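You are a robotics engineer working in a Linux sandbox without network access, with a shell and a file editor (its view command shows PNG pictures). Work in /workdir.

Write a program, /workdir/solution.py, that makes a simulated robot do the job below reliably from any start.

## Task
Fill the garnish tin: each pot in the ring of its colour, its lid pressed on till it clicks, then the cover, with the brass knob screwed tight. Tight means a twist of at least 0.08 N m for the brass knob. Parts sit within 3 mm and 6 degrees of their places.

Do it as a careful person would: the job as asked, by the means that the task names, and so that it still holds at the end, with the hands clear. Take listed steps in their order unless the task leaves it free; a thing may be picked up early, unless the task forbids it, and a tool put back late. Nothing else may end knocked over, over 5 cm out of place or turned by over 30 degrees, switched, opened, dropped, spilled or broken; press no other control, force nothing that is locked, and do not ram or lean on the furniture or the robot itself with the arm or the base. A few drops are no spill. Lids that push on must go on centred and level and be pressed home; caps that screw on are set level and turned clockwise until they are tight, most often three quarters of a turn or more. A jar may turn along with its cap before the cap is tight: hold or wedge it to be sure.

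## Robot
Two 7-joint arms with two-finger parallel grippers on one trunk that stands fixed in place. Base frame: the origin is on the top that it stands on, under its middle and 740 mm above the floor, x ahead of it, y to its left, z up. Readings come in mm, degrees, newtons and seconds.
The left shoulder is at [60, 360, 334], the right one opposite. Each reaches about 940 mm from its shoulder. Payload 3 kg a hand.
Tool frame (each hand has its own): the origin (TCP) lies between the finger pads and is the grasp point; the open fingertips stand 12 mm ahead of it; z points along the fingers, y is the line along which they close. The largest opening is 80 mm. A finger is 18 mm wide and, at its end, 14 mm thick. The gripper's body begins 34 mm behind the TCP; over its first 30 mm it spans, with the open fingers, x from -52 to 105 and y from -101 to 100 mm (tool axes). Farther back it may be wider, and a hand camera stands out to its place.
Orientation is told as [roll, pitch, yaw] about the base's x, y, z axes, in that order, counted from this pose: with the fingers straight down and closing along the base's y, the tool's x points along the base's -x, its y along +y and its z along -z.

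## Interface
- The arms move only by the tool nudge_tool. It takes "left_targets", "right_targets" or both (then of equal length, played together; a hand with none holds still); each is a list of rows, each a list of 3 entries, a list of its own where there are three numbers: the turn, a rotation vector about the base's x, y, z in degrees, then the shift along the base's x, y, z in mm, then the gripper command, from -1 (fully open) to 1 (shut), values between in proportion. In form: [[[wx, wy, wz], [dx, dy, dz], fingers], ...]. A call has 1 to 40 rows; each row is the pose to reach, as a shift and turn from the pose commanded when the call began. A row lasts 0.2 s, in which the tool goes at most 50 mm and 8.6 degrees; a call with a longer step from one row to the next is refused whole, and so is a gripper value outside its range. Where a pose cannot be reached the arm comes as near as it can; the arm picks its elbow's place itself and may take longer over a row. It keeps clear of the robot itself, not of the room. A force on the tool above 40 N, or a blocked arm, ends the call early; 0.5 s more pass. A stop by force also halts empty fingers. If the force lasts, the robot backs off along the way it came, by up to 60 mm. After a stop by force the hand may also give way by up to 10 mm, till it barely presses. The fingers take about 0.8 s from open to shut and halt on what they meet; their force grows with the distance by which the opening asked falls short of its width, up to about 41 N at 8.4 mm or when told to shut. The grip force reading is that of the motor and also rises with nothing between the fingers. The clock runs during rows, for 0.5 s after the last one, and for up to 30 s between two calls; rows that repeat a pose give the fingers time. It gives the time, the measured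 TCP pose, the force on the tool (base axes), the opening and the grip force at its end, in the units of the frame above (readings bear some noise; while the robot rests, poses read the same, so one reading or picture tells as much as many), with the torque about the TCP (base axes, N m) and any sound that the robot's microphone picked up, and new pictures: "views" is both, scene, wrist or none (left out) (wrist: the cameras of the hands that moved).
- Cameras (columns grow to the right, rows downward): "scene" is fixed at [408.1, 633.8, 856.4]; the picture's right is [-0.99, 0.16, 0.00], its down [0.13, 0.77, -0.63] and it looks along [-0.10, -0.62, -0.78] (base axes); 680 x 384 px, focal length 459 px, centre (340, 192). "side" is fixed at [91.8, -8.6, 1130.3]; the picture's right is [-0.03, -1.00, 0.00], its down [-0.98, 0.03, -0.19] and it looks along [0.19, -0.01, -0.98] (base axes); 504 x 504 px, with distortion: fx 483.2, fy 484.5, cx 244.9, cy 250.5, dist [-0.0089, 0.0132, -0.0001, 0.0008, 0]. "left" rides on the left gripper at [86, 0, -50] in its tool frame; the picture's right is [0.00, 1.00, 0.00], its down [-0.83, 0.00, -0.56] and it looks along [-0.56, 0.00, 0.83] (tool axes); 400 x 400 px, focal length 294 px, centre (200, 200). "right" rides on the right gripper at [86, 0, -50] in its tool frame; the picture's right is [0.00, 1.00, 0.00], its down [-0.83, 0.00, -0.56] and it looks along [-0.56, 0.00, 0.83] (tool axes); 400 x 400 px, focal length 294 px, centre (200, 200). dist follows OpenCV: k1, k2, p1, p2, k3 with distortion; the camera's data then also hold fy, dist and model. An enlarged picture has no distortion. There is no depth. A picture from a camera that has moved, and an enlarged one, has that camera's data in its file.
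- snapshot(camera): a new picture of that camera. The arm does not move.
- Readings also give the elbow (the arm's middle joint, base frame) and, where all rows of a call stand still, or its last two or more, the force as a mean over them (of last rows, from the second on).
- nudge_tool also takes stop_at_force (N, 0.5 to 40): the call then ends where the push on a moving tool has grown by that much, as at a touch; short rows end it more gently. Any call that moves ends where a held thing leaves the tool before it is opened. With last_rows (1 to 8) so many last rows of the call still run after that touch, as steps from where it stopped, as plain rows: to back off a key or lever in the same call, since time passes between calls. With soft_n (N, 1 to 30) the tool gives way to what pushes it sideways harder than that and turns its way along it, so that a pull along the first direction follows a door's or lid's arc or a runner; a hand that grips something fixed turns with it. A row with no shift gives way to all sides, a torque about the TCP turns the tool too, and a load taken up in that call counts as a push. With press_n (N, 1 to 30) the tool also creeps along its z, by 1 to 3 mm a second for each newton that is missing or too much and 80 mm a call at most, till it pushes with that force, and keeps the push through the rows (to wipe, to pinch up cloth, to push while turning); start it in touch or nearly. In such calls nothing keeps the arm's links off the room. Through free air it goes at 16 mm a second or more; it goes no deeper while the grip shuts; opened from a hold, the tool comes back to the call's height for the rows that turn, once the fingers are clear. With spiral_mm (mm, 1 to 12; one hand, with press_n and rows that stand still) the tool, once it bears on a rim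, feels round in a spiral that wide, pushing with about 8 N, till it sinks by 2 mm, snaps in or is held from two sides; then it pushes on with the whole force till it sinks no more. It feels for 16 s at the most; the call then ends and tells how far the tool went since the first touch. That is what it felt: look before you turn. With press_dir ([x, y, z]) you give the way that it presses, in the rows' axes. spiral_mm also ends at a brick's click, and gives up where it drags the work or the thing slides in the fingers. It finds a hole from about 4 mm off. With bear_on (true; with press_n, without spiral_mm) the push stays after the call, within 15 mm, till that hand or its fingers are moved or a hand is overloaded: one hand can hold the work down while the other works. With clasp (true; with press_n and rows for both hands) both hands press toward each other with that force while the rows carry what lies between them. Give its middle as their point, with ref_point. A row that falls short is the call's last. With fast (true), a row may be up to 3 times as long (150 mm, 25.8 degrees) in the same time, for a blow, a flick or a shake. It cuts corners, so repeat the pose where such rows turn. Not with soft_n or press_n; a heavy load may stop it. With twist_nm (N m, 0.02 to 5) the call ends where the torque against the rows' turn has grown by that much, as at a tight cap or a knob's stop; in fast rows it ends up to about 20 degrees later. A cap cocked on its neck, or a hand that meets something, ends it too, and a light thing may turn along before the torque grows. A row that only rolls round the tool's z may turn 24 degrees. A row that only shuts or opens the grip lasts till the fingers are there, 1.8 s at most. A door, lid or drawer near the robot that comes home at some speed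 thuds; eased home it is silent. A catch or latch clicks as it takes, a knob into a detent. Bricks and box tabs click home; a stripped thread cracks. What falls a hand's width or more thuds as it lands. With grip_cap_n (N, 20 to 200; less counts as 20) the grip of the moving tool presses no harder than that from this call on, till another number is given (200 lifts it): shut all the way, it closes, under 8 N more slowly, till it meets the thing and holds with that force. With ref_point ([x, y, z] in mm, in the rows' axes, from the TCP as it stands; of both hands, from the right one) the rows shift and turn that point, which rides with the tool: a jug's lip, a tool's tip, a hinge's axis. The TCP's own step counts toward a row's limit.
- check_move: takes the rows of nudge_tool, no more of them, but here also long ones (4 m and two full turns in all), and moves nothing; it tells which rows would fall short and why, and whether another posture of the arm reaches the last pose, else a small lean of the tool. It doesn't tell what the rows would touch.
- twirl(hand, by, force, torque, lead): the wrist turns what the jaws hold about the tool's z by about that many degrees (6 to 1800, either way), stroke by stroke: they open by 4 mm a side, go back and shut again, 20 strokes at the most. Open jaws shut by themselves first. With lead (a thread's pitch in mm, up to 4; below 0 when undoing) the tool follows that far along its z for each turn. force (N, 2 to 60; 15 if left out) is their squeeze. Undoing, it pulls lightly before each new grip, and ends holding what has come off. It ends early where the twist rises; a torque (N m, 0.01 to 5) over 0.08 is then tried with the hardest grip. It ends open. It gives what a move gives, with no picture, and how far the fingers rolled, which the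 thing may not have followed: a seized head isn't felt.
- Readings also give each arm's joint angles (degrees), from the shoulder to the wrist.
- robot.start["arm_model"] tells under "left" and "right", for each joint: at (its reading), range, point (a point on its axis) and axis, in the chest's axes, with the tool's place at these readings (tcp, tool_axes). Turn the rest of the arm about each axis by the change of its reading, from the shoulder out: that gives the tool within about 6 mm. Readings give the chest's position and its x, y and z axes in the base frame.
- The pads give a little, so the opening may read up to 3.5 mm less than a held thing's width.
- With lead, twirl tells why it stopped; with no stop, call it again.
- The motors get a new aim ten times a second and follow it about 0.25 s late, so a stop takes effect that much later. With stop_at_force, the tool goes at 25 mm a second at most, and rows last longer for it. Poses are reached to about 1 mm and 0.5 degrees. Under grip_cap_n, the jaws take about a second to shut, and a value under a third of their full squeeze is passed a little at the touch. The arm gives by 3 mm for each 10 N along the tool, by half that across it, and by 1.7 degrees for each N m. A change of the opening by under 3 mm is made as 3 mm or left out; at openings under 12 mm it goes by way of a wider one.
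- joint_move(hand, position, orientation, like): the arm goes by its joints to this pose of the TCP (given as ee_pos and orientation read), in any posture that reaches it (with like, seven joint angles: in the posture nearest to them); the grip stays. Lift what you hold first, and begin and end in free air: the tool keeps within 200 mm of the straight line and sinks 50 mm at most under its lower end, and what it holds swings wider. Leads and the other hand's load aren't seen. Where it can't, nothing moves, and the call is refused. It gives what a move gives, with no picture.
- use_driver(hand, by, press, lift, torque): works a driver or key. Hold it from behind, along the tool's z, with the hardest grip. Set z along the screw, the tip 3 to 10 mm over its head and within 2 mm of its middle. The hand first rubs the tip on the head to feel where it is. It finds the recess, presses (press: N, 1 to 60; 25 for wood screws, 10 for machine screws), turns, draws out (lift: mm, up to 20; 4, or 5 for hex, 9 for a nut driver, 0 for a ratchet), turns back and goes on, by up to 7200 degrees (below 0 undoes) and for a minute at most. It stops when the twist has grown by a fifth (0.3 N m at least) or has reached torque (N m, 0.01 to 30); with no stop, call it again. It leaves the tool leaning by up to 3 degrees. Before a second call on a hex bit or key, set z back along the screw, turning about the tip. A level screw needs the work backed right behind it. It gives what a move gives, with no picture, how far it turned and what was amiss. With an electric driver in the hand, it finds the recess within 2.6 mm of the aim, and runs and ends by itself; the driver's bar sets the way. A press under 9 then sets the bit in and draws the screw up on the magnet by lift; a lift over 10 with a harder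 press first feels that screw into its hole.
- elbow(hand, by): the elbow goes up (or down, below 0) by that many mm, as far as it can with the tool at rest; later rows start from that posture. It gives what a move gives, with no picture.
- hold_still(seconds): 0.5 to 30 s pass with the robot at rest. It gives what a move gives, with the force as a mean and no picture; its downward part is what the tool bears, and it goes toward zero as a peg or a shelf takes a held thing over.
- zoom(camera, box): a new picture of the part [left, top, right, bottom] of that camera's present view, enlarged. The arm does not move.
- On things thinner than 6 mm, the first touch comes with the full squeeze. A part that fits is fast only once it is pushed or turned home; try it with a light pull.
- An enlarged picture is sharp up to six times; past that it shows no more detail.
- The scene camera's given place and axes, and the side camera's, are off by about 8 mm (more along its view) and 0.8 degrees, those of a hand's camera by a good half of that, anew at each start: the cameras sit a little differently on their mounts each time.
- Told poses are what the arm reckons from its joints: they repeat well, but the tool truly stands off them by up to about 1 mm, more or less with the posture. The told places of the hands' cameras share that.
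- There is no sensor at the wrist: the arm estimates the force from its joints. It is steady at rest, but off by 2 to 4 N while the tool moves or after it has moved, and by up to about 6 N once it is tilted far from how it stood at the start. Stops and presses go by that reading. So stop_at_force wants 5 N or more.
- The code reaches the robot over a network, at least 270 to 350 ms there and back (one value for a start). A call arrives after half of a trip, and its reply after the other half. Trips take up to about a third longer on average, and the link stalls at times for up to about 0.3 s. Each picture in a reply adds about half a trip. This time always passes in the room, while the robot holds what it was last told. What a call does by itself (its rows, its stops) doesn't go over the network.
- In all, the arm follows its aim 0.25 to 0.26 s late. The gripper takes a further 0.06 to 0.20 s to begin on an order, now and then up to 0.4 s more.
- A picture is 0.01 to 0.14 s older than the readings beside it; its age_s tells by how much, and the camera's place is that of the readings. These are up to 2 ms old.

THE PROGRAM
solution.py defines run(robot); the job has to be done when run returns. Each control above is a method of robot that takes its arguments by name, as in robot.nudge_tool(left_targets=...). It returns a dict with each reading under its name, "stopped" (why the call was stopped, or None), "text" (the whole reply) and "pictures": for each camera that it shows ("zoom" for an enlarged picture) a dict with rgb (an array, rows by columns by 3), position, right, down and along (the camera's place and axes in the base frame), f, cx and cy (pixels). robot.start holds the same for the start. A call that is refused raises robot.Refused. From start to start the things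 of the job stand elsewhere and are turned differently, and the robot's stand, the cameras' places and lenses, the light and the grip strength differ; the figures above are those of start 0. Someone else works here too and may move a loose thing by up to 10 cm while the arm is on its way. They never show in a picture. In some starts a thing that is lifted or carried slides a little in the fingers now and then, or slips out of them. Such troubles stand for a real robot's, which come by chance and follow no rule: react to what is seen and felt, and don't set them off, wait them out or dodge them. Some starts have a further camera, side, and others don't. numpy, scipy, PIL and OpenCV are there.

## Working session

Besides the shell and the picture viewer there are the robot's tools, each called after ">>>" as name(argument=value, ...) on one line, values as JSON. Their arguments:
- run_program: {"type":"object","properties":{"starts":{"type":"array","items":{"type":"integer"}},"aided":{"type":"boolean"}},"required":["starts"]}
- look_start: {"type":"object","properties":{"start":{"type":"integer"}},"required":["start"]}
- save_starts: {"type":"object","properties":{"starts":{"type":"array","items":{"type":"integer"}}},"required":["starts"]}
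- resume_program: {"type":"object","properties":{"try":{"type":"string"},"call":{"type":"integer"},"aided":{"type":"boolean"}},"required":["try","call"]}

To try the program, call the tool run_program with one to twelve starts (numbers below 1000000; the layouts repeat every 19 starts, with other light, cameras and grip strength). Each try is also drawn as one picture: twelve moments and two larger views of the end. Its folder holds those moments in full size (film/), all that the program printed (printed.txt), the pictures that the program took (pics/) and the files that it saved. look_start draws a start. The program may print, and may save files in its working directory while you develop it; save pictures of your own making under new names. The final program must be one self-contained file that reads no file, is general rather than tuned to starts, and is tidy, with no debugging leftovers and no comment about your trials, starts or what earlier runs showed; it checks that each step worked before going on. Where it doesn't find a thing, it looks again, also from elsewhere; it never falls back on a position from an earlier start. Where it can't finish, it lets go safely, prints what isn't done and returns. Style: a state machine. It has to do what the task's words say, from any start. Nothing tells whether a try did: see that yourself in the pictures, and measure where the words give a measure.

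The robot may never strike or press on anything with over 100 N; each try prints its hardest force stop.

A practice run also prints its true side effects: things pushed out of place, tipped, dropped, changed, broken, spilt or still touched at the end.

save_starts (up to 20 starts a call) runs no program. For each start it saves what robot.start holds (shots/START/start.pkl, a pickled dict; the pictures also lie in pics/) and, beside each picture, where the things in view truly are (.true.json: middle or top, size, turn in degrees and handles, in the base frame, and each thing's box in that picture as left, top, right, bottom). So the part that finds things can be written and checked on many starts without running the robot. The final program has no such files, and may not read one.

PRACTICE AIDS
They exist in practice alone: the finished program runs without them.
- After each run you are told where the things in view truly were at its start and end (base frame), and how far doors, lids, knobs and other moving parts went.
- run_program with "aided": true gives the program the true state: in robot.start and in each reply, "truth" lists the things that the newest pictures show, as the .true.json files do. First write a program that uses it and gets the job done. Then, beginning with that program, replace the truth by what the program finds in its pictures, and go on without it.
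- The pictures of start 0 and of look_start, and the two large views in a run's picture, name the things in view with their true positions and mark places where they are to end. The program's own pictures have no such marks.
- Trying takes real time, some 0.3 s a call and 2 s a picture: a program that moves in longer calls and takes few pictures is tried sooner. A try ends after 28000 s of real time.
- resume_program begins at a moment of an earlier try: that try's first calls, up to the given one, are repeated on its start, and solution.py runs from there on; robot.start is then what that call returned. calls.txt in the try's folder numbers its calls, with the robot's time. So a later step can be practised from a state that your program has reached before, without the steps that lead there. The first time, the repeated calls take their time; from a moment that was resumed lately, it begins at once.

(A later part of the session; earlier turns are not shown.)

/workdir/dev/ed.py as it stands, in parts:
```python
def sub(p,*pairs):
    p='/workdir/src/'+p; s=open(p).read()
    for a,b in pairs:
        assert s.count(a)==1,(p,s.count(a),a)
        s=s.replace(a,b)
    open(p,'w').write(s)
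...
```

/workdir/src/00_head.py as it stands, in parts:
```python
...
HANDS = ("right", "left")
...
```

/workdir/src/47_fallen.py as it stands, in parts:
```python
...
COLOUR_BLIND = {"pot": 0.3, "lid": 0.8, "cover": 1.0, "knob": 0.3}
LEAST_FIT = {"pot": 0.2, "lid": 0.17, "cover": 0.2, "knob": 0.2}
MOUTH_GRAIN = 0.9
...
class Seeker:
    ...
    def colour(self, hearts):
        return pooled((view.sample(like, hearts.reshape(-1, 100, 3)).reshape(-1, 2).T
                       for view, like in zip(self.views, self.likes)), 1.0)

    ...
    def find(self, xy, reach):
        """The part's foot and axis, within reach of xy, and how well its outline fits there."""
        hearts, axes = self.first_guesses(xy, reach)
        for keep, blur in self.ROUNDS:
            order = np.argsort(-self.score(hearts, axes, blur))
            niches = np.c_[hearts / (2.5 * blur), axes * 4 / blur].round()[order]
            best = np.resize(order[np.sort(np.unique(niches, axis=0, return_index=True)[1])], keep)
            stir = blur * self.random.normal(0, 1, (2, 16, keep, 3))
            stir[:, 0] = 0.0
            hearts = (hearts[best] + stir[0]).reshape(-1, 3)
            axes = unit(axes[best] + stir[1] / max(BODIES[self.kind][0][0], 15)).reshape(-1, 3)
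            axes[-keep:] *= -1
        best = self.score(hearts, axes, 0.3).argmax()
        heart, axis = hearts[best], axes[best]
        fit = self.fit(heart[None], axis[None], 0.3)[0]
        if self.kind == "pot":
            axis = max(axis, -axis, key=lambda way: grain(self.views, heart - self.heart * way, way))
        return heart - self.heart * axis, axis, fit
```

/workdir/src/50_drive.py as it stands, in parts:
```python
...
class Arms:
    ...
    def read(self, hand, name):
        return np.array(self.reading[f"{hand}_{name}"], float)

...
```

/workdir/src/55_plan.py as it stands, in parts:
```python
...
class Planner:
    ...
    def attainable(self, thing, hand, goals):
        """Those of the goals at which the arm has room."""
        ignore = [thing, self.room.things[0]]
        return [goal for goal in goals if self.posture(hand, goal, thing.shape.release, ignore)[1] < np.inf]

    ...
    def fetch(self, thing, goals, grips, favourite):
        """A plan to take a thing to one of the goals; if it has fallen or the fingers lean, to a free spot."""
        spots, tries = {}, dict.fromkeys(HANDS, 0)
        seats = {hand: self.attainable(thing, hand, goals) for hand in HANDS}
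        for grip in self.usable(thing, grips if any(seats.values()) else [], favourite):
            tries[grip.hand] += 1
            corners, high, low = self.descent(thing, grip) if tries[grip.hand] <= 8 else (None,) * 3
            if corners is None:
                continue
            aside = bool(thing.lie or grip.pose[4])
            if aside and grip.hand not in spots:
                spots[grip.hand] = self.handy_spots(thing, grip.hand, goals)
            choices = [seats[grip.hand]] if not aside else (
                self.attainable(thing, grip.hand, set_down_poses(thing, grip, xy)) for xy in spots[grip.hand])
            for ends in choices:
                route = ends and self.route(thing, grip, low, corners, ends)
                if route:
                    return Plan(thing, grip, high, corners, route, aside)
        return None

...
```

```bash
cd /workdir; sed -n 301,570p src/60_job.py; cat dev/tail.py dev/x5.py dev/build.sh dev/s.sh
```

```text
        arms.move(self.hand, plan.descent[1], step=CAREFUL_STEP)
        if self.sight(8.0) > 3:
            arms.move(self.hand, plan.descent[0])
            return self.approach
        arms.move(self.hand, plan.descent[1])
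        arms.clicked = False
        short = arms.feel_toward(self.hand, plan.descent[2])
        if short < (10.0 if thing.lie else 2.5):
            arms.ease(self.hand)
            if plan.grip.widths[0] < arms.set_fingers(self.hand, 0.0, grip_cap_n=FIRM_GRIP) < plan.grip.widths[1]:
                self.held = thing
                self.room.things.remove(thing)
                return self.carry
        self.planner.rule_out(plan)
        self.lose(thing)
        arms.set_fingers(self.hand, plan.grip.opening)
        arms.move(self.hand, *plan.descent[1::-1])
        raise Trouble(f"the fingers did not get hold of the {thing.kind}")

    def carry(self):
        """Take the part along its route; a route that proves blocked is not taken again."""
        plan = self.plan
        try:
            self.arms.move(self.hand, *plan.route[:-1], step=CAREFUL_STEP)
        except Blocked:
            self.planner.rule_out(plan)
            self.planner.bad_spots.append(plan.route[-1][:2])
            raise
        self.seat = plan.route[-1].copy()
        return self.put_aside if plan.aside else self.aim

    def height_over(self, pose):
        """How far the held part is above where that pose would put it, allowing for a slide."""
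        here = self.arms.pose(self.hand)
        if here[2] - pose[2] < 2.5:
            return here[2] - pose[2]
        foot = here[:3] - [0.0, 0.0, self.plan.descent[2][2]]
        return here[2] - pose[2] - load_slide(self.arms.look(self.hand), self.held.kind, foot)

    def let_go(self, opening):
        self.arms.ease(self.hand)
        self.arms.set_fingers(self.hand, opening)
        self.held = None

    def leave(self):
        """Let go of the part on the table; if it had fallen, it is not known how it comes to lie."""
        thing = self.held
        thing.xy = self.arms.pose(self.hand)[:2]
        self.let_go(self.plan.grip.opening)
        self.room.things.append(thing)
        if thing.lie:
            self.lose(thing)

    def put_aside(self):
        """Put the part down on a free spot, to grip it afresh."""
        height = self.arms.touch_down(self.hand, self.seat)
        if height > 15 if self.held.lie else self.height_over(self.seat) > 3.5:
            self.planner.bad_spots.append(self.seat[:2])
            raise Trouble(f"something lies where the {self.held.kind} was to be put down")
        self.leave()
        self.arms.rise(self.hand, HOVER_Z)
        return self.search if self.lost else self.choose

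    def aim(self):
        """From over the tin, see exactly where the part has to go."""
        kind, view, pose = self.held.kind, self.arms.look(self.hand), self.arms.pose(self.hand, self.seat[3])
        if kind != "cover":
            hide_load(view, kind, pose)
        if not self.track_tin(view):
            raise Trouble("the tin is not where it was")
        xy = ring_centres(self.tin)[self.ring]
        if kind in ("pot", "lid"):
            top = self.shown[self.ring]
            seen, score = locate(view, top, xy, SEAT[top], 2.0)
            xy = xy + np.clip(seen - xy, -1.0, 1.0) * (score > LEAST_MATCH)
        self.seat = min(goals_for(kind, self.tin, self.ring), key=lambda goal: abs(wrap(goal[3] - pose[3])))
        self.seat[:2], self.seat[3] = xy, pose[3] + wrap(self.seat[3] - pose[3])
        self.arms.move(self.hand, make_pose(xy, pose[2], self.seat[3]))
        return {"pot": self.set_in, "lid": self.press_on, "cover": self.set_in, "knob": self.start_thread}[kind]

    def set_in(self):
        """Lower a pot into its ring, or the cover onto the tin."""
        self.arms.touch_down(self.hand, self.seat)
        height = self.height_over(self.seat)
        if 2.5 < height < 14:
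            self.arms.press(self.hand, 8, spiral_mm=4)
            height = self.height_over(self.seat)
        if height > 2.5:
            raise Trouble(f"the {self.held.kind} does not go down into place")
        return self.check

    def press_on(self):
        """Press a lid onto its pot until it clicks."""
        arms = self.arms
        arms.clicked = False
        height = arms.touch_down(self.hand, self.seat)
        if height < 12:
            first = {"spiral_mm": 3} if height > 2.4 and not arms.clicked else {}
            for force, options in ((22, first), (30, {}), (30, {"spiral_mm": 4})):
                arms.press(self.hand, force, **options)
                if arms.clicked:
                    return self.check
        raise Trouble("the lid does not click")

    def check(self):
        """Let go, and see that the part sits in its place."""
        thing, kind = self.held, self.held.kind
        self.let_go(thing.shape.release)
        self.arms.rise(self.hand, LOOK_Z[kind])
        view = self.arms.look(self.hand)
        if kind != "cover":
            self.track_tin(view)
        place = ring_centres(self.tin)[self.ring]
        xy, score = locate(view, kind, place, SEAT[kind], 8.0)
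        if score < LEAST_MATCH or norm(xy - place) > 3:
            thing.xy = place
            self.lose(thing)
            raise Trouble(f"the {kind} does not sit in its place")
        if kind == "cover":
            self.tin = np.r_[xy, self.tin[2]]
        self.note_fitted(kind)
        return self.choose

    # States: the knob

    def stroke_range(self):
        """The yaws at which a clockwise stroke about the knob can begin and has to end."""
        arms, ends = self.arms, []
        for way in (1, -1):
            q, pose = arms.joints(self.hand), arms.pose(self.hand)
            for _ in range(22):
                trace = follow(self.hand, q, [shifted(pose, turn=15 * way)])
                if (trace is None or joint_slack(trace[0]) < min(16, joint_slack(q) - 1)
                        or (arms.gaps(self.hand, trace)[0, ::2] < 5).any()):
                    break
                q, pose = trace[0], shifted(pose, turn=15 * way)
            ends.append(pose[3])
        spare = max(ends[0] - ends[1] - LONGEST_STROKE, 0) / 2
        return ends[0] - spare, ends[1] + spare

    def wind_up(self, xyz):
        """Turn the hand back to where a stroke begins."""
        goal = np.r_[xyz, self.strokes[0], 0.0]
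        self.arms.nudge(self.hand, (self.arms.pose(self.hand) + goal) / 2, goal, turn=20.0)
        self.arms.move(self.hand, goal)

    def stroke(self):
        """Turn the knob clockwise, pushing so that cover and tin stay; tells whether it took the twist."""
        arms = self.arms
        arms.lift(self.hand, rest=4, press_n=KNOB_PUSH)
        pose = arms.pose(self.hand)
        goal = np.r_[pose[:3], self.strokes[1], 0.0]
        reply = arms.nudge(self.hand, (pose + goal) / 2, goal, rest=1, press_n=KNOB_PUSH, twist_nm=TIGHT_TWIST)
        self.seat[2] = arms.pose(self.hand)[2]
        arms.ease(self.hand)
        return "torque grew" in (reply["stopped"] or "")

    def start_thread(self):
        """Set the knob on the stud and give it a first turn."""
        arms, home = self.arms, self.seat[2]
        self.strokes = self.stroke_range()
        self.wind_up(np.r_[self.seat[:2], LOOK_Z["knob"]])
        if arms.touch_down(self.hand, make_pose(self.seat[:2], home + 7.0, self.strokes[0])) > 2:
            arms.press(self.hand, 8, spiral_mm=4)
        if arms.pose(self.hand)[2] - home > 9:
            raise Trouble("the knob does not go onto the stud")
        self.seat[:2] = arms.pose(self.hand)[:2]
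        self.stroke()
        self.note_fitted("knob")
        self.let_go(self.held.shape.release)
        return self.tighten

    def tighten(self):
        """Turn the knob stroke by stroke until it takes the twist, then see that it is down."""
        arms, shape = self.arms, SHAPES["knob"]
        stops = 0
        for _ in range(24):
            self.wind_up(self.seat[:3])
            if abs(arms.set_fingers(self.hand, 0.0, grip_cap_n=FIRM_GRIP) - shape.grip_width) > 3:
                self.knob_on = False
                self.lose(Thing("knob", self.tin[:2]))
                raise Trouble("the knob is not between the fingers")
            stops = stops + 1 if self.stroke() else 0
            arms.set_fingers(self.hand, shape.release)
            if stops == 2:
                return self.check_knob
        raise Trouble("the knob does not get tight")

    def check_knob(self):
        """See that the knob sits down on the cover."""
        self.arms.rise(self.hand, LOOK_Z["knob"])
        view = self.arms.look(self.hand)
        self.track_tin(view)
        xy, score = locate(view, "knob", self.tin[:2], SEAT["knob"], 8.0)
        if score < LEAST_MATCH or norm(xy - self.tin[:2]) > 3:
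            raise Trouble("the knob is not down on the cover")
        self.tight = True
        return None

    def return_to_knob(self):
        """Put the fingers round the knob that is on the stud."""
        arms = self.arms
        for hand, yaw in itertools.product((self.hand, OTHER[self.hand]), (0, 60, -60)):
            self.take_over(hand)
            arms.set_fingers(hand, SHAPES["knob"].opening)
            if arms.reach(hand, make_pose(self.tin[:2], LOOK_Z["knob"], yaw)) and self.track_tin(arms.look(hand)):
                self.seat[:2], self.seat[3] = self.tin[:2], arms.pose(hand)[3]
                arms.move(hand, make_pose(self.seat[:2], LOOK_Z["knob"], self.seat[3]))
                if arms.feel_toward(hand, self.seat) < 2.5:
                    self.strokes = self.stroke_range()
                    return self.tighten
        raise Trouble("the knob cannot be reached")

    # States: trouble and the end

    def holds(self):
        """Whether the fingers, given time to shut, still have their load between them."""
        return self.arms.set_fingers(self.hand, 0.0) > self.plan.grip.widths[0] - 2

    def take_back(self):
        """Carry the held part back along its route and stand it where it came from."""
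        arms, plan = self.arms, self.plan
        way = plan.route[:-1]
        here = arms.pose(self.hand)
        nearest = int(np.argmin([norm(pose[:2] - here[:2]) for pose in way]))
        arms.rise(self.hand, way[nearest][2])
        arms.move(self.hand, *way[nearest::-1], step=CAREFUL_STEP)
        arms.touch_down(self.hand, plan.descent[2])
        self.leave()
        arms.move(self.hand, *plan.descent[1::-1])

    def recover(self):
        """Free the hand, and look afresh."""
        arms = self.arms
        if self.held and self.holds():
            self.take_back()
        elif self.held:
            self.held.xy = arms.pose(self.hand)[:2]
            self.lose(self.held)
            self.held = None
        elif self.plan and not arms.asked[self.hand]:
            self.let_go(self.plan.thing.shape.release)
        return self.search if self.lost else self.survey

    def finish(self):
        """Get the hand free and clear, and tell what is not done."""
        try:
            if self.held:
                below = self.arms.pose(self.hand)
                below[2] = self.held.shape.grip_z
                self.arms.touch_down(self.hand, below)
                self.leave()
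            self.arms.rise(self.hand, 250.0)
        except Trouble as trouble:
            print(f"Trouble: {trouble}.")
        left = [f"{count} {kind}" for kind, count in self.wanted().items() if count]
        left += [] if self.tight else ["tightening the knob"]
        print(f"Not done: {', '.join(left)}." if left else "The tin is filled, covered and screwed tight.")


def run(robot):
    Job(robot).run()


# ---- development logging
import pickle as _pk, time as _tm, traceback as _tb
_LOG=open('log.txt','w'); _VIEWS=[]; _S={'state':'','truth':{}}
np.set_printoptions(suppress=True,linewidth=250,precision=2)
def _log(*a): print(*a,file=_LOG,flush=True)
_call0=Arms.call
def _call(self,control,**k):
    h=k.get('hand') or k.get('camera') or ('left' if 'left_targets' in k else 'right'); _S['n']=_S.get('n',0)+1
    if _S['n']>2000 or _tm.time()-_S['t0']>3600: _log('WATCHDOG'); raise SystemExit
    try: r=_call0(self,control,**k)
    except Trouble as t: _log('   ',_S['n'],control,h,'REFUSED',t); raise
    for t in r.get('truth',[]):
        L=_S['truth'].setdefault(t['name'],[]); c=np.array(t['centre'])
        if not any(norm(c-o)<2 for o in L):
            if _S.get('told') and not (_S['job'].held and _S['job'].held.kind==t['name'].split()[-1] and norm(c-self.read(_S['job'].hand,'ee_pos'))<30): _log('      truth new',t['name'],c,t.get('yaw'))
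            L.append(c)
    j=_S.get('job'); note=''
    if j and j.held and 'left_ee_pos' in self.reading:
        P=self.read(j.hand,'ee_pos'); A=self.axes(j.hand)
        T=[t for t in r.get('truth',[]) if j.held.kind==t['name'].split()[-1]]
        if T:
            t=min(T,key=lambda t:norm(np.array(t['centre'])-P)); d=(np.array(t['centre'])-P)@A
            note=f"in hand {d.round(1)} tilt {t.get('tilt')}"
    if control=='check_move': _log('   ',_S['n'],'check',r['text'][:200].replace('\n',' ')); return r
    if control=='snapshot':
        p=dict(r['pictures'][h]); p['rgb']=cv2.imencode('.png',p['rgb'])[1]; j=_S['job']
        _VIEWS.append(dict(p=p,hand=h,mount=self.mount[h],q={a:self.joints(a) for a in HANDS},opening=float(self.read(h,'opening')),pose=self.pose(h),state=_S['state'],kind=j.plan.thing.kind if j.plan else '',ring=j.ring,shown=list(j.shown),tin=j.tin,xy=j.plan.thing.xy if j.plan else None,truth=[(t['name'],t['centre']) for t in r.get('truth',[])]))
        _log('   ',_S['n'],'view',len(_VIEWS)-1,note); return r
    o={a:b for a,b in k.items() if a not in('left_targets','right_targets','hand','position','orientation','like')}
    x=[l.replace('the force on the tool changed by as much as was asked','TOUCH').replace('the torque grew by the amount asked','TWIST').split('; the commanded')[0][:200] for l in r['text'].split('\n') if not l.startswith(('left_','right_','chest','clock','left joints','right joints'))]
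    _log('   ',_S['n'],control[:5],h[0],o or '',f"t{r['clock']:.0f}",self.pose(h).round(1),'F',self.read(h,'ft_force').round(0),'Mz',r[h+'_moment'][2],'op',r[h+'_opening'],'q',self.joints(h).round().astype(int),note,x or '')
    return r
Arms.call=_call
def _wrap(name):
    f=globals()[name]
    def g(*a,**k):
        r=f(*a,**k); _log('     ',name,*[x for x in a[1:] if isinstance(x,(str,float,np.ndarray))],'->',*[np.round(x,2) for x in (r if isinstance(r,tuple) else [r])]); return r
    globals()[name]=g
for _n in ('locate','locate_tin','load_slide','spot_tin','calibrate'): _wrap(_n)
def _state(name):
    f=getattr(Job,name)
    def g(self):
        _S['state']=name; _S['job']=self; _log(name.upper(),f'[{_tm.time()-_S["t0"]:.0f}s]')
        try: r=f(self)
        except Trouble as t: _log('TROUBLE',t); raise
        if name=='take_stock': _S['told']=True; _log(self.ring_colours,*[f'{t.colour}{t.kind}{t.xy.round()}' for t in self.room.things]); _pk.dump((self.tin,[(t.kind,t.xy,t.colour) for t in self.room.things[1:]],self.ring_colours,carve(self.views,self.room.things)[0],self.room.bare),open(f'world{_S["n"]}.pkl','wb'))
        if name=='choose' and self.plan: p=self.plan; _log('  plan',p.thing.colour,p.thing.kind,p.grip.hand,'grip',p.descent[-1].round(),'hover',p.descent[0][:2].round(),'to',p.route[-1].round(),'aside'*int(p.aside),'ring',self.ring)
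        return r
    setattr(Job,name,g)
for _n in 'survey calibrate take_stock choose approach grasp carry put_aside aim set_in press_on check start_thread tighten check_knob return_to_knob recover finish search search_widely'.split()+globals().get('_MORE',[]):
    if hasattr(Job,_n): _state(_n)
_find0=Seeker.find
def _find(self,xy,reach):
    t=_tm.time(); f,a,s=_find0(self,xy,reach); _log('      seeker',self.kind,len(self.views),'views at',xy.round(),reach,'-> foot',f.round(1),'axis',a,f'lean {lean_of(a):.0f} fit {s:.2f} {_tm.time()-t:.0f}s'); return f,a,s
Seeker.find=_find
_grain0=grain
def grain(views,foot,axis):
    g=_grain0(views,foot,axis); _log('      grain',round(float(g),2)); return g
_run0=run
def run(robot):
    _S['t0']=_tm.time()
    try: _run0(robot)
    except Exception: _log(_tb.format_exc()); raise
    finally: _pk.dump(_VIEWS,open('views.pkl','wb')); _log('END',round(_tm.time()-_S['t0']))
_carry0=Job.carry
def carry(self):
    if 'R' not in _S:
        _S['R']=R=np.random.default_rng(int(abs(self.tin*100).sum())); _S['seen']={}
        _S['when']={('pot',int(i)) for i in R.choice(7,2,replace=False)}|{('lid',int(R.integers(7)))}|{(['cover','knob','knob','lid'][int(R.integers(4))],0)}
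        _log('DROPS',_S['when'])
    R=_S['R']; k=self.held.kind; key=(k,{'pot':7-self.shown.count('ring'),'lid':self.shown.count('lid')}.get(k,0)); A=self.arms; h=self.hand
    if self.plan.aside or key not in _S['when']: return _carry0(self)
    _S['when'].discard(key); way=self.plan.route[:-1]
    d=np.array([norm(p[:2]-self.tin[:2]) for p in way]); goal=R.uniform(40,135) if R.random()<.75 else R.uniform(135,300)
    i=max(int(np.argmax(d<=max(goal,d.min()))),1)
    A.move(h,*way[:i+1],step=CAREFUL_STEP)
    if k=='pot' and i==len(way)-1: A.move(h,shifted(way[i],*R.uniform(-18,18,2)))
    _log('INJECTED DROP',k,self.held.colour,A.pose(h).round(),'r',round(norm(A.pose(h)[:2]-self.tin[:2])))
    A.set_fingers(h,self.held.shape.opening); A.set_fingers(h,0.)
    raise Trouble('INJECTED DROP')
Job.carry=carry
#!/bin/bash
cd /workdir
if [ "$1" = final ]; then awk 'FNR==1 && NR>1 {print ""} {print}' src/*.py > solution.py; else cat src/*.py dev/tail.py $2 > solution.py; fi
python3 -c "import ast;ast.parse(open('solution.py').read())" && wc -l solution.py
#!/bin/bash
# compact story of a run from a line on
tail -n +${2:-1} /workdir/runs/$1/log.txt | grep -n -E "TROUBLE|INJECTED DROP [a-z]|seeker|plan |truth new|SURVEY|SEARCH_W" | sed -E 's/ +/ /g; s/the commanded.*//' | cut -c1-165 | head -${3:-60}
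```

```bash
cd /workdir; cat dev/t40.py dev/t44.py dev/lib.py dev/ed.py dev/t43.py; ls runs/024_start*/ | head -30
```

```text
exec(open('/workdir/dev/drops.py').read().split("if __name__")[0])
def draw(v,kind,foot,axis,size=200,half=60):
    c=v.project(foot+axis*SHAPES[kind].height/2); half=170 if kind=='cover' else half; k=size/(2*half); A=np.array([[k,0,size/2-k*c[0]],[0,k,size/2-k*c[1]]])
    im=cv2.warpAffine(show(v,.6),A,(size,size),flags=cv2.INTER_CUBIC); u=unit(np.cross(axis,[.3,.5,.1])); w=np.cross(axis,u)
    for r,*zs in BODIES[kind]:
        for z,col in zip(zs,((255,255,0),(0,0,255))):
            for p in v.project(foot+z*axis+r*heading(np.arange(0,360,15))@[u,w])@A[:,:2].T+A[:,2]: cv2.circle(im,tuple(np.round(p*16).clip(-9e3,9e3).astype(int).tolist()),12,col,-1,cv2.LINE_AA,4)
    return im
def case(x):
    vs=[d['mk']() for d in x['V']]; kind=x['kind']; J=Job(type('R',(),{'start':{}})); room=J.room; room.things=[Thing(*t) for t in x['things']]; room.set_bare(pickle.load(open(glob.glob(x['run']+'/world*')[0],'rb'))[-1]); J.shown=x['shown']; J.covered=x['covered']; J.set_tin(x['tin'])
    for v in vs:
        hide_furniture(v,room)
        for t in room.things: hide_outline(v,t.kind,np.r_[t.xy,0])
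        for p,s in zip(ring_centres(x['tin']),x['shown']):
            for k in ('ring','pot','lid')[:('ring','pot','lid').index(s)+1]: hide_outline(v,k,np.r_[p,SEAT[k]])
        for o in x['before']:
            if o['t'] and o['kind']==kind and o['name'] in SOL: 
                f,a=SOL[o['name']]; v.hide((f+15*a)[None],[9. if kind=='lid' else 24.])
    room.things+=[Thing(o['kind'],np.array(o['t']['centre'][:2])) for o in x['before'] if o['t'] and norm(o['t']['centre'][:2]-x['tin'][:2])>110]
    return vs,Thing(kind,x['at'],x['colour']),room
SOL={}
if __name__=='__main__':
    D=[x for x in drops() if x['kind'] in sys.argv[1].split(',') or x['name'] in sys.argv[1].split(',')]; ims=[]; bad=0
    for x in D:
        vs,th,others=case(x); t0=time.time(); t=x['t']
        K=Seeker(vs,th,others); foot,axis,s=K.find(th.xy,140.); cue=K.colour(np.tile(foot+K.heart*axis,(100,1)))[0]
        for v in vs: v.hide([foot+axis*SHAPES[th.kind].height/2],[K.extent+2])
        K=Seeker(vs,th,others); f2,a2,s2=K.find(th.xy,140.); cue2=K.colour(np.tile(f2+K.heart*a2,(100,1)))[0]; vs=case(x)[0]
        c=foot+axis*{'pot':18,'lid':10,'cover':18,'knob':13}[th.kind]; lean=np.degrees(np.arccos(axis[2]))
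        e=norm(c-t['centre']) if t else -1; bad+=e>4
        print(f"{x['name']:5}{th.colour:7}{x['where']:6} s{s:.2f} c{cue:.2f} | next {s2:.2f} c{cue2:.2f} | err {e:.1f} lean {lean:.0f}/{t['tilt'] if t else '?'} {time.time()-t0:.1f}s",c.round(),*([np.round([grain(vs,foot,axis),grain(vs,foot+37.5*axis,-axis)],2)] if th.kind=='pot' else []),'BAD'*int(e>4),flush=True)
        SOL[x['name']]=(foot,axis)
        vs.sort(key=lambda v:norm(v.project(c)-[200,180]))
        im=draw(vs[0],th.kind,foot,axis); cv2.putText(im,x['name'],(2,12),0,.45,(0,255,255)); ims.append(im)
    while len(ims)%8: ims.append(ims[0]*0)
    cv2.imwrite('/workdir/view/'+os.environ.get('OUT','a')+'.png',np.vstack([np.hstack(ims[i:i+8]) for i in range(0,len(ims),8)])); print('bad',bad)
exec(open('/workdir/dev/t14.py').read().split("def sim")[0])
F=pickle.load(open('/workdir/dev/fallen.pkl','rb'))
def mk(x):
    class R: start={}
    J=Job(R); J.room.things=[Thing(*t) for t in x['things']]; J.shown=list(x['shown']); J.covered=x['covered']; J.ring_colours=x['rings']; J.set_tin(x['tin']); J.room.set_heights(x['H']); J.room.set_bare(x['bare'])
    th=Thing(x['kind'],x['foot'][:2]+x['axis'][:2]*SHAPES[x['kind']].height/2,x['colour'],(x['foot'],x['axis'])); J.room.things.append(th); return J,th
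if __name__=='__main__':
  for i,(n,x) in enumerate(F.items()):
    if not(n in sys.argv[1:] or sys.argv[1]==f'half{i%2}'): continue
    J,th=mk(x); r=norm(th.xy-x['tin'][:2]); lean=lean_of(x['axis'])
    head=f"{n:5}{th.kind:6} r{r:4.0f} z{x['foot'][2]:3.0f} lean{lean:4.0f}"
    if lean<7 and x['foot'][2]<5 and r>100: continue
    t0=time.time(); p=J.planner.rescue(th,goals_for(th.kind,J.tin,J.ring_for(th) if th.kind=='pot' else 0),'right')
    if p is None: print(head,'NO PLAN',f'{time.time()-t0:.0f}s',flush=True); continue
    a=axes_of(p.route[-1])@in_hand(th,p.grip)[1]
    print(head,p.grip.hand,'grip',p.grip.pose.round(),'open',round(p.grip.opening),'end',p.route[-1].round(),'lean',round(lean_of(a)),'slack',J.planner.slack[0],f'{time.time()-t0:.0f}s',flush=True)
import glob,pickle,time,sys,json,os,re
sys.path.insert(0,'/workdir/dev')
from mont import mont
for _f in sorted(glob.glob('/workdir/src/*.py')): exec(compile(open(_f).read(),_f,'exec'))
np.set_printoptions(suppress=True,linewidth=200,precision=2)
RUNS=sorted(glob.glob('/workdir/runs/01[012]_start*'))
def load(run):
    L=pickle.load(open(run+'/log.pkl','rb')); M={h:np.zeros(6) for h in HANDS}
    mk=lambda p:View(p,p['hand'],M[p['hand']],p['q'],80.)
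    T=[]
    for (n,c),t in L['truth'].items():
        k='tin' if n=='garnish tin' else 'cover' if n=='tin cover' else 'lid' if n=='pot lid' else 'pot' if n.endswith(' pot') else 'knob' if n=='brass knob' else None
        if k and not any(o.kind==k and norm(o.xy-c[:2])<5 for o in T): T.append(Thing(k,np.array(c[:2]),colour=n)); T[-1].score=t['yaw']
    return [mk(p) for p in L['survey']],[mk(p) for p in L['cal']],T,M
def show(v,g=.7): return (255*(v.rgb[...,::-1]/255)**g).astype(np.uint8).copy()
def views(run):
    out=[]
    for d in pickle.load(open(f'/workdir/runs/{run}/views.pkl','rb')):
        p=dict(d['p']); p['rgb']=cv2.imdecode(p['rgb'],-1); d['mk']=(lambda p=p,d=d:View(p,d['hand'],d['mount'],d['q'],d['opening'])); out.append(d)
    return out
def crop(v,kind,foot,half=None,size=300,P=None):
    if P is None: P,_=outline(v,kind,foot)
    px=v.project(P); c=(px.min(0)+px.max(0))/2 if half is None else v.project(foot+[0,0,15.])
    half=half or abs(px-c).max()*1.2
    k=size/(2*half); A=np.array([[k,0,size/2-k*c[0]],[0,k,size/2-k*c[1]]])
    im=cv2.warpAffine(show(v,.6),A,(size,size),flags=cv2.INTER_CUBIC)
    for p in px@A[:,:2].T+A[:,2]: cv2.circle(im,tuple(np.round(p*16).clip(-9e3,9e3).astype(int).tolist()),12,(0,0,255),-1,cv2.LINE_AA,4)
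    return im
def scatter(P,C,title,size=400):
    P=np.array(P,float); lo,hi=P.min(0)-5,P.max(0)+5; im=np.full((size,size,3),255,np.uint8); f=lambda p:(int((p[0]-lo[0])/(hi[0]-lo[0])*size),int(size-(p[1]-lo[1])/(hi[1]-lo[1])*size))
    for a in (0,1):
        st=[s for s in (1,2,5,10,20,50,100,200) if (hi[a]-lo[a])/s<12][0]
        for v in np.arange(np.ceil(lo[a]/st)*st,hi[a],st):
            p,q=lo.copy(),hi.copy(); p[a]=q[a]=v; cv2.line(im,f(p),f(q),(225,225,225)); cv2.putText(im,f'{v:.0f}',(f(p)[0]+1,f(p)[1]-2),0,.35,(0,0,0))
    for p,c in zip(P,C): cv2.circle(im,f(p),2,c,-1)
    cv2.putText(im,title,(40,14),0,.5,(120,0,0)); cv2.rectangle(im,(0,0),(size-1,size-1),0); return im
def sub(p,*pairs):
    p='/workdir/src/'+p; s=open(p).read()
    for a,b in pairs:
        assert s.count(a)==1,(p,s.count(a),a)
        s=s.replace(a,b)
    open(p,'w').write(s)
def between(p,a,b,new):
    p='/workdir/src/'+p; s=open(p).read(); i=s.index(a); j=s.index(b,i) if b else len(s)
    open(p,'w').write(s[:i]+new+s[j:])
exec(open("/workdir/dev/t40.py").read().split("\nif __name__")[0])
out={}
for x in drops():
    vs,th,room=case(x); foot,axis,s=Seeker(vs,th,room).find(th.xy,140.); SOL[x['name']]=(foot,axis); t=x['t']
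    c=foot+axis*{'pot':18,'lid':10,'cover':18,'knob':13}[th.kind]; e=norm(c-t['centre']) if t else -1
    if e<4 and s>LEAST_FIT[th.kind]:
        w=pickle.load(open(glob.glob(x['run']+'/world*')[0],'rb'))
        out[x['name']]=dict(kind=th.kind,colour=th.colour,foot=foot,axis=axis,things=x['things'],shown=x['shown'],tin=x['tin'],rings=x['rings'],covered=x['covered'],H=w[3],bare=w[4])
pickle.dump(out,open('/workdir/dev/fallen.pkl','wb')); print(len(out))
runs/024_start10/:
calls.txt
film
film.png
log.txt
pics
printed.txt
solution.py
views.pkl
world125.pkl
world65.pkl

runs/024_start11/:
calls.txt
film
film.png
log.txt
pics
printed.txt
solution.py
views.pkl
world109.pkl
world473.pkl
world66.pkl

runs/024_start12/:
calls.txt
film
film.png
log.txt
```

```bash
cd /workdir; export OMP_NUM_THREADS=1; (OUT=a python3 dev/t40.py pot > /tmp/t40a.txt 2>&1 &) ; OUT=b timeout 560 python3 dev/t40.py lid,knob,cover > /tmp/t40b.txt 2>&1; cat /tmp/t40a.txt /tmp/t40b.txt | cut -c1-110
```

```text
1.0  blue   tin    s0.29 c0.23 | next 0.10 c0.24 | err 1.7 lean 89/90 6.4s [299. 120.  27.] [0.27 0.  ] 
1.1  purple tin    s0.29 c0.49 | next 0.25 c0.00 | err 1.5 lean 90/90 5.8s [410. 129.  28.] [0.28 0.  ] 
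1.2  green  tin    s0.30 c0.28 | next 0.12 c0.53 | err 1.4 lean 88/90 5.6s [476. 129.  24.] [0.48 0.  ] 
1.3  pink   table  s0.41 c0.53 | next 0.20 c0.00 | err 2.0 lean 89/90 5.8s [ 367. -297.   25.] [0.04 0.  ] 
10.0 white  tin    s0.31 c0.73 | next 0.14 c0.65 | err 1.2 lean 90/90 6.2s [352. -67.  27.] [0.59 0.  ] 
10.1 purple tin    s0.28 c0.20 | next 0.10 c0.52 | err 1.5 lean 0/0 6.4s [401. -81.  27.] [1.19 0.  ] 
3.0  purple tin    s0.26 c0.60 | next 0.14 c0.54 | err -1.0 lean 171/? 6.8s [338.  87.  24.] [ 0.   -0.65] 
3.1  pink   tin    s0.31 c0.52 | next 0.12 c0.57 | err 1.3 lean 81/81 6.9s [312. 157.  31.] [0.24 0.  ] 
3.2  white  tin    s0.38 c0.68 | next 0.12 c0.69 | err 1.4 lean 1/0 6.6s [296.  40.  29.] [0.75 0.  ] 
3.3  green  table  s0.42 c0.57 | next 0.19 c0.00 | err 2.4 lean 179/180 6.5s [ 414. -205.   17.] [ 0.   -0.66]
3.4  yellow table  s0.43 c0.34 | next 0.08 c0.27 | err 1.9 lean 89/90 7.3s [ 557. -353.   25.] [0.08 0.  ] 
3.5  blue   table  s0.37 c0.01 | next 0.15 c0.00 | err 2.7 lean 1/0 7.0s [ 601. -283.   15.] [0.89 0.  ] 
4.0  pink   tin    s0.29 c0.57 | next 0.12 c0.60 | err 1.3 lean 1/0 6.5s [402. -40.  59.] [0.68 0.  ] 
4.1  blue   tin    s0.28 c0.00 | next 0.09 c0.60 | err 63.2 lean 4/0 6.8s [402. -40.  56.] [0.01 0.  ] BAD
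4.2  purple tin    s0.28 c0.24 | next 0.25 c0.12 | err 1.0 lean 80/78 6.6s [347. -55.  30.] [0.85 0.  ] 
4.3  green  table  s0.40 c0.62 | next 0.14 c0.01 | err 2.2 lean 178/180 6.5s [ 308. -367.   17.] [ 0.   -0.56]
4.4  white  table  s0.48 c0.73 | next 0.12 c0.38 | err 1.2 lean 0/0 6.4s [ 496. -277.   19.] [0.87 0.  ] 
8.0  blue   tin    s0.40 c0.27 | next 0.12 c0.57 | err 1.5 lean 179/180 6.7s [321.  83.  27.] [ 0.   -0.72] 
8.1  pink   tin    s0.35 c0.58 | next 0.37 c0.00 | err 1.9 lean 96/93 6.7s [334.  17.  34.] [ 0.   -0.22] 
8.2  white  tin    s0.24 c0.56 | next 0.11 c0.66 | err 1.7 lean 36/36 6.5s [317.  51.  60.] [0.54 0.  ] 
8.3  purple table  s0.44 c0.57 | next 0.22 c0.00 | err 2.0 lean 90/90 5.7s [ 609. -309.   24.] [0.36 0.  ] 
8.4  green  table  s0.36 c0.28 | next 0.21 c0.00 | err 1.2 lean 179/180 6.4s [ 407. -357.   18.] [ 0.   -0.85]
bad 1
1.4         table  s0.31 c0.65 | next 0.15 c0.56 | err 1.1 lean 1/0 8.5s [116. 123.   9.] 
1.5         table  s0.21 c0.28 | next 0.13 c0.58 | err 1.2 lean 150/152 8.4s [ 173. -132.   12.] 
1.6         table  s0.19 c0.00 | next 0.13 c0.01 | err -1.0 lean 66/? 8.4s [ 377. -282.   34.] 
10.2        table  s0.27 c0.18 | next 0.13 c0.58 | err 2.4 lean 177/180 8.7s [259. 185.  12.] 
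10.3        table  s0.28 c0.39 | next 0.12 c0.45 | err 2.4 lean 42/47 5.6s [ 147. -209.   25.] 
10.4        table  s0.05 c0.03 | next 0.05 c0.02 | err -1.0 lean 128/? 8.8s [ 541. -368.   20.] 
3.6         table  s0.22 c0.22 | next 0.13 c0.34 | err 2.0 lean 176/180 8.8s [ 416. -317.   11.] 
3.7         table  s0.36 c0.60 | next 0.16 c0.46 | err 1.2 lean 16/15 9.2s [ 406. -194.   41.] 
3.8         table  s0.30 c0.47 | next 0.15 c0.37 | err -1.0 lean 174/? 9.0s [ 524. -336.   14.] 
4.5         table  s0.33 c0.35 | next 0.15 c0.50 | err 1.5 lean 2/0 9.8s [264. -93.   9.] 
4.6         table  s0.32 c0.46 | next 0.14 c0.44 | err 2.0 lean 1/0 9.1s [213. 152.   9.] 
4.7         table  s0.33 c0.57 | next 0.14 c0.02 | err -1.0 lean 178/? 9.1s [ 309. -187.   13.] 
5.0         tin    s0.19 c0.45 | next 0.11 c0.43 | err 1.3 lean 1/4 8.9s [ 370. -112.   51.] 
5.1         tin    s0.26 c0.41 | next 0.14 c0.55 | err 0.7 lean 2/0 8.6s [ 317. -119.   69.] 
5.2         tin    s0.22 c0.59 | next 0.17 c0.15 | err 0.9 lean 14/14 8.1s [ 460. -162.   46.] 
5.3         tin    s0.21 c0.25 | next 0.14 c0.22 | err 1.9 lean 25/25 7.8s [ 378. -130.   58.] 
5.4         tin    s0.33 c0.69 | next 0.12 c0.18 | err 1.7 lean 21/20 11.0s [ 348. -241.   52.] 
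5.5         tin    s0.10 c0.42 | next 0.17 c0.00 | err -1.0 lean 129/? 7.4s [403. -66.  31.] 
6.0         tin    s0.14 c0.57 | next 0.09 c0.62 | err 1.6 lean 19/16 7.6s [361.  50.  58.] 
6.1         tin    s0.23 c0.24 | next 0.11 c0.66 | err 1.2 lean 25/29 7.8s [319.  19.  60.] 
6.2         tin    s0.19 c0.37 | next 0.13 c0.69 | err 145.4 lean 123/79 8.0s [547.  72.  22.] BAD
6.3         tin    s0.15 c0.62 | next 0.14 c0.40 | err 0.8 lean 33/28 7.6s [367. 112.  51.] 
6.4         tin    s0.27 c0.58 | next 0.07 c0.48 | err 0.8 lean 9/8 11.6s [382.  -6.  72.] 
6.5         tin    s0.22 c0.57 | next 0.17 c0.00 | err -1.0 lean 161/? 7.1s [343. -57.  74.] 
8.5         table  s0.28 c0.65 | next 0.15 c0.34 | err 2.1 lean 1/0 6.5s [271. 293.   9.] 
8.6         table  s0.30 c0.29 | next 0.16 c0.58 | err 1.8 lean 178/180 9.3s [ 262. -111.   12.] 
8.7         table  s0.13 c0.46 | next 0.11 c0.29 | err -1.0 lean 60/? 9.0s [435.  57.  23.] 
9.0         tin    s0.20 c0.61 | next 0.13 c0.62 | err 1.7 lean 30/30 8.5s [388.  49.  54.] 
9.1         tin    s0.15 c0.59 | next 0.12 c0.44 | err 8.3 lean 6/0 8.5s [366. -73.  42.] BAD
9.2         tin    s0.24 c0.04 | next 0.12 c0.55 | err 4.3 lean 167/180 8.3s [490. 116.  12.] BAD
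9.3         tin    s0.15 c0.58 | next 0.11 c0.61 | err 1.2 lean 64/66 8.1s [407. -95.  34.] 
9.4         tin    s0.17 c0.64 | next 0.07 c0.50 | err 7.8 lean 10/6 12.9s [432. -46.  74.] BAD
9.5         tin    s0.15 c0.49 | next 0.15 c0.00 | err -1.0 lean 56/? 7.6s [482.  95.  17.] 
bad 4
```

```bash
cd /workdir; export OMP_NUM_THREADS=1; python3 - <<'E'
exec(open('dev/ed.py').read())
sub('47_fallen.py',
('LEAST_FIT = {"pot": 0.2, "lid": 0.17, "cover": 0.2, "knob": 0.2}','LEAST_FIT = {"pot": 0.2, "lid": 0.17, "cover": 0.14, "knob": 0.16}'),
('''        """The part's foot and axis, within reach of xy, and how well its outline fits there."""''','''        """The part's foot and axis, within reach of xy, and how well outline and colour fit there."""'''),
('''        fit = self.fit(heart[None], axis[None], 0.3)[0]
''','''        colour = self.colour(np.tile(heart, (100, 1)))[0]
        fit = self.fit(heart[None], axis[None], 0.3)[0] * min(0.7 + 1.5 * colour, 1.0)
'''))
E
(timeout 550 python3 dev/t44.py half0 > /tmp/a0.txt 2>&1 &); timeout 550 python3 dev/t44.py half1 > /tmp/a1.txt 2>&1; sleep 5; cat /tmp/a0.txt /tmp/a1.txt | cut -c1-150
```

```text
1.0  pot    r  61 z 27 lean  91 right grip [299. 120.  34. 345. -12.] open 45 end [ 400. -110.   31.  315.    0.] lean 91 slack 0.0 3s
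1.2  pot    r 129 z 23 lean  88 left grip [475. 129.  27.  23.  12.] open 57 end [ 400. -110.   39.  -90.   66.] lean 34 slack 12.0 7s
10.0 pot    r  66 z 27 lean  90 right grip [351. -67.  34.  29.   0.] open 65 end [ 400. -240.   32.  -45.   60.] lean 33 slack 6.0 1s
10.2 lid    r 264 z 22 lean 178 right grip [259. 185.  21.  16.   0.] open 63 end [250. 150.  21.   0.  30.] lean 148 slack 0.0 2s
3.0  pot    r   1 z 39 lean 177 right grip [340.  85.  34. -17.   0.] open 57 end [290. -90.  39. -90.  66.] lean 117 slack 0.0 2s
3.2  pot    r  62 z 11 lean   0 right grip [296.  41.  34.  41.   0.] open 57 end [290. -90.  22.  45.   0.] lean 0 slack 0.0 2s
3.4  pot    r 489 z 24 lean  89 right grip [ 556. -352.   27.  302.    0.] open 57 end [ 560. -350.   41.  495.   68.] lean 21 slack 0.0 1s
3.6  lid    r 410 z 22 lean 178 right grip [ 417. -317.   21.   22.    0.] open 63 end [ 490. -290.   21.    0.   30.] lean 148 slack 0.0 2s
3.8  knob   r 461 z 27 lean 175 right grip [ 524. -336.   19.   44.  -12.] open 39 end [ 450. -300.   43. -135.   70.] lean 103 slack 0.0 2s
4.2  pot    r  72 z 27 lean  79 left grip [346. -55.  34. -50. -12.] open 64 end [ 300. -180.   32.  -45.    0.] lean 73 slack 0.0 3s
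5.0  lid    r  40 z 41 lean   0 right grip [ 369. -112.   64.   -5.    0.] open 22 end [250. -10.  22.   0.   0.] lean 0 slack 0.0 1s
5.2  lid    r  70 z 37 lean  18 right grip [ 459. -167.   62.  116.    0.] open 22 end [ 410. -380.   31.   90.   10.] lean 11 slack 0.0 1s
5.4  cover  r 141 z 36 lean  21 left grip [ 346. -245.   63. -117.    0.] open 35 end [310. 110.  38. -90. -16.] lean 5 slack 0.0 1s
6.4  cover  r  65 z 55 lean   8 right grip [382.  -7.  83.  93.   0.] open 35 end [ 410. -310.   36.   45.    4.] lean 4 slack 0.0 1s
8.0  pot    r  71 z 45 lean 179 right grip [321.  83.  34. 425. -12.] open 57 end [ 380. -200.   39.  360.   66.] lean 103 slack 6.0 1s
8.2  pot    r  73 z 46 lean  38 NO PLAN 1s
8.4  pot    r 420 z 36 lean 179 right grip [ 407. -357.   20.  161.  -12.] open 58 end [ 410. -350.   37.    0.   64.] lean 103 slack 0.0 2s
8.6  lid    r 216 z 22 lean 179 right grip [ 262. -111.   21.   60.   12.] open 63 end [ 380. -210.   21.   90.  -22.] lean 147 slack 0.0 2s
9.4  cover  r  37 z 57 lean   6 right grip [426. -46.  85. -33.   0.] open 35 end [280. 200.  36.  -0.  -2.] lean 4 slack 0.0 1s
1.1  pot    r  69 z 28 lean  90 right grip [409. 129.  34. 211.   0.] open 68 end [ 400. -110.   30.  180.    0.] lean 90 slack 6.0 3s
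1.3  pot    r 386 z 25 lean  89 right grip [ 366. -296.   28.  314.    0.] open 57 end [ 410. -380.   41.  360.   68.] lean 21 slack 0.0 1s
1.5  lid    r 286 z 21 lean 150 right grip [ 171. -134.   20.  228.  -24.] open 63 end [ 320. -120.   37.  -45.   64.] lean 62 slack 0.0 1s
10.1 pot    r  49 z  9 lean   2 right grip [401. -82.  34.  51.   0.] open 57 end [ 400. -240.   25.   45.    0.] lean 2 slack 0.0 1s
10.3 lid    r 315 z 18 lean  42 left grip [ 156. -203.   37.  214.    0.] open 22 end [ 380. -230.   30.  225.   30.] lean 12 slack 0.0 1s
3.1  pot    r  76 z 29 lean  81 right grip [313. 156.  35. 215.   0.] open 57 end [410. 220.  30. 225.   0.] lean 81 slack 0.0 3s
3.3  pot    r 301 z 34 lean 179 right grip [ 413. -205.   18.  167.  -12.] open 58 end [ 460. -240.   39. -135.   66.] lean 103 slack 0.0 1s
3.7  lid    r 287 z 31 lean  16 right grip [ 404. -190.   55.  119.    0.] open 22 end [ 400. -190.   28.  135.   -6.] lean 10 slack 0.0 1s
4.0  pot    r  16 z 42 lean   2 NO PLAN 1s
4.3  pot    r 354 z 35 lean 179 right grip [ 308. -367.   20.  183.  -24.] open 57 end [ 410. -400.   28.    0.   54.] lean 103 slack 0.0 8s
4.7  knob   r 189 z 26 lean 179 left grip [ 309. -186.   18.  365.  -12.] open 39 end [ 300. -190.   39.  180.   66.] lean 103 slack 0.0 1s
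5.1  lid    r  93 z 60 lean   1 right grip [ 316. -119.   84.  446.   12.] open 22 end [220. -30.  28. 450.   0.] lean 11 slack 0.0 2s
5.3  lid    r  36 z 49 lean  22 right grip [ 378. -136.   72.   96.    0.] open 22 end [220. -30.  29. 135.  12.] lean 10 slack 0.0 1s
6.1  lid    r  74 z 50 lean  31 right grip [326.  23.  73. 209.   0.] open 22 end [ 340. -140.   29.  180.   20.] lean 11 slack 0.0 1s
6.5  knob   r 123 z 87 lean 163 right grip [343. -55.  80.  88.  34.] open 39 end [ 330. -130.   21.  135.  -26.] lean 103 slack 0.0 1s
8.1  pot    r  72 z 36 lean  96 right grip [333.  17.  37. 147.   0.] open 64 end [ 380. -200.   29.  135.    0.] lean 96 slack 0.0 2s
8.3  pot    r 431 z 24 lean  90 right grip [ 609. -308.   28.  286.    0.] open 57 end [ 610. -310.   41.  225.   68.] lean 22 slack 0.0 1s
9.0  lid    r  73 z 46 lean  30 right grip [384.  56.  68. 472.  24.] open 22 end [240. 120.  29. 495.   0.] lean 9 slack 0.0 1s
```

```bash
cd /workdir; export OMP_NUM_THREADS=1; python3 - <<'E'
exec(open('dev/ed.py').read())
sub('55_plan.py',
('''        seats = {hand: self.attainable(thing, hand, goals) for hand in HANDS}
''','''        seats = {hand: goals if thing.lie else self.attainable(thing, hand, goals) for hand in HANDS}
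'''))
E
timeout 550 python3 dev/t44.py 8.2 4.0 4.2 3.1 1.0 | cut -c1-150
```

```text
1.0  pot    r  61 z 27 lean  91 right grip [299. 120.  34. 345. -12.] open 45 end [ 400. -110.   31.  315.    0.] lean 91 slack 0.0 2s
3.1  pot    r  76 z 29 lean  81 right grip [313. 156.  35. 215.   0.] open 57 end [410. 220.  30. 225.   0.] lean 81 slack 0.0 2s
4.0  pot    r  16 z 42 lean   2 right grip [ 402.  -40.   63. -160.    0.] open 57 end [ 240.   40.   21. -360.    0.] lean 2 slack 0.0 2s
4.2  pot    r  72 z 27 lean  79 left grip [346. -55.  34. -50. -12.] open 64 end [ 300. -180.   32.  -45.    0.] lean 73 slack 0.0 3s
8.2  pot    r  73 z 46 lean  38 right grip [317.  50.  64.  94.   0.] open 62 end [230. 110.  28. 180.  18.] lean 21 slack 0.0 3s
```

```bash
cd /workdir; dev/build.sh; cp -r src /tmp/src_025
```

```text
2110 solution.py
```

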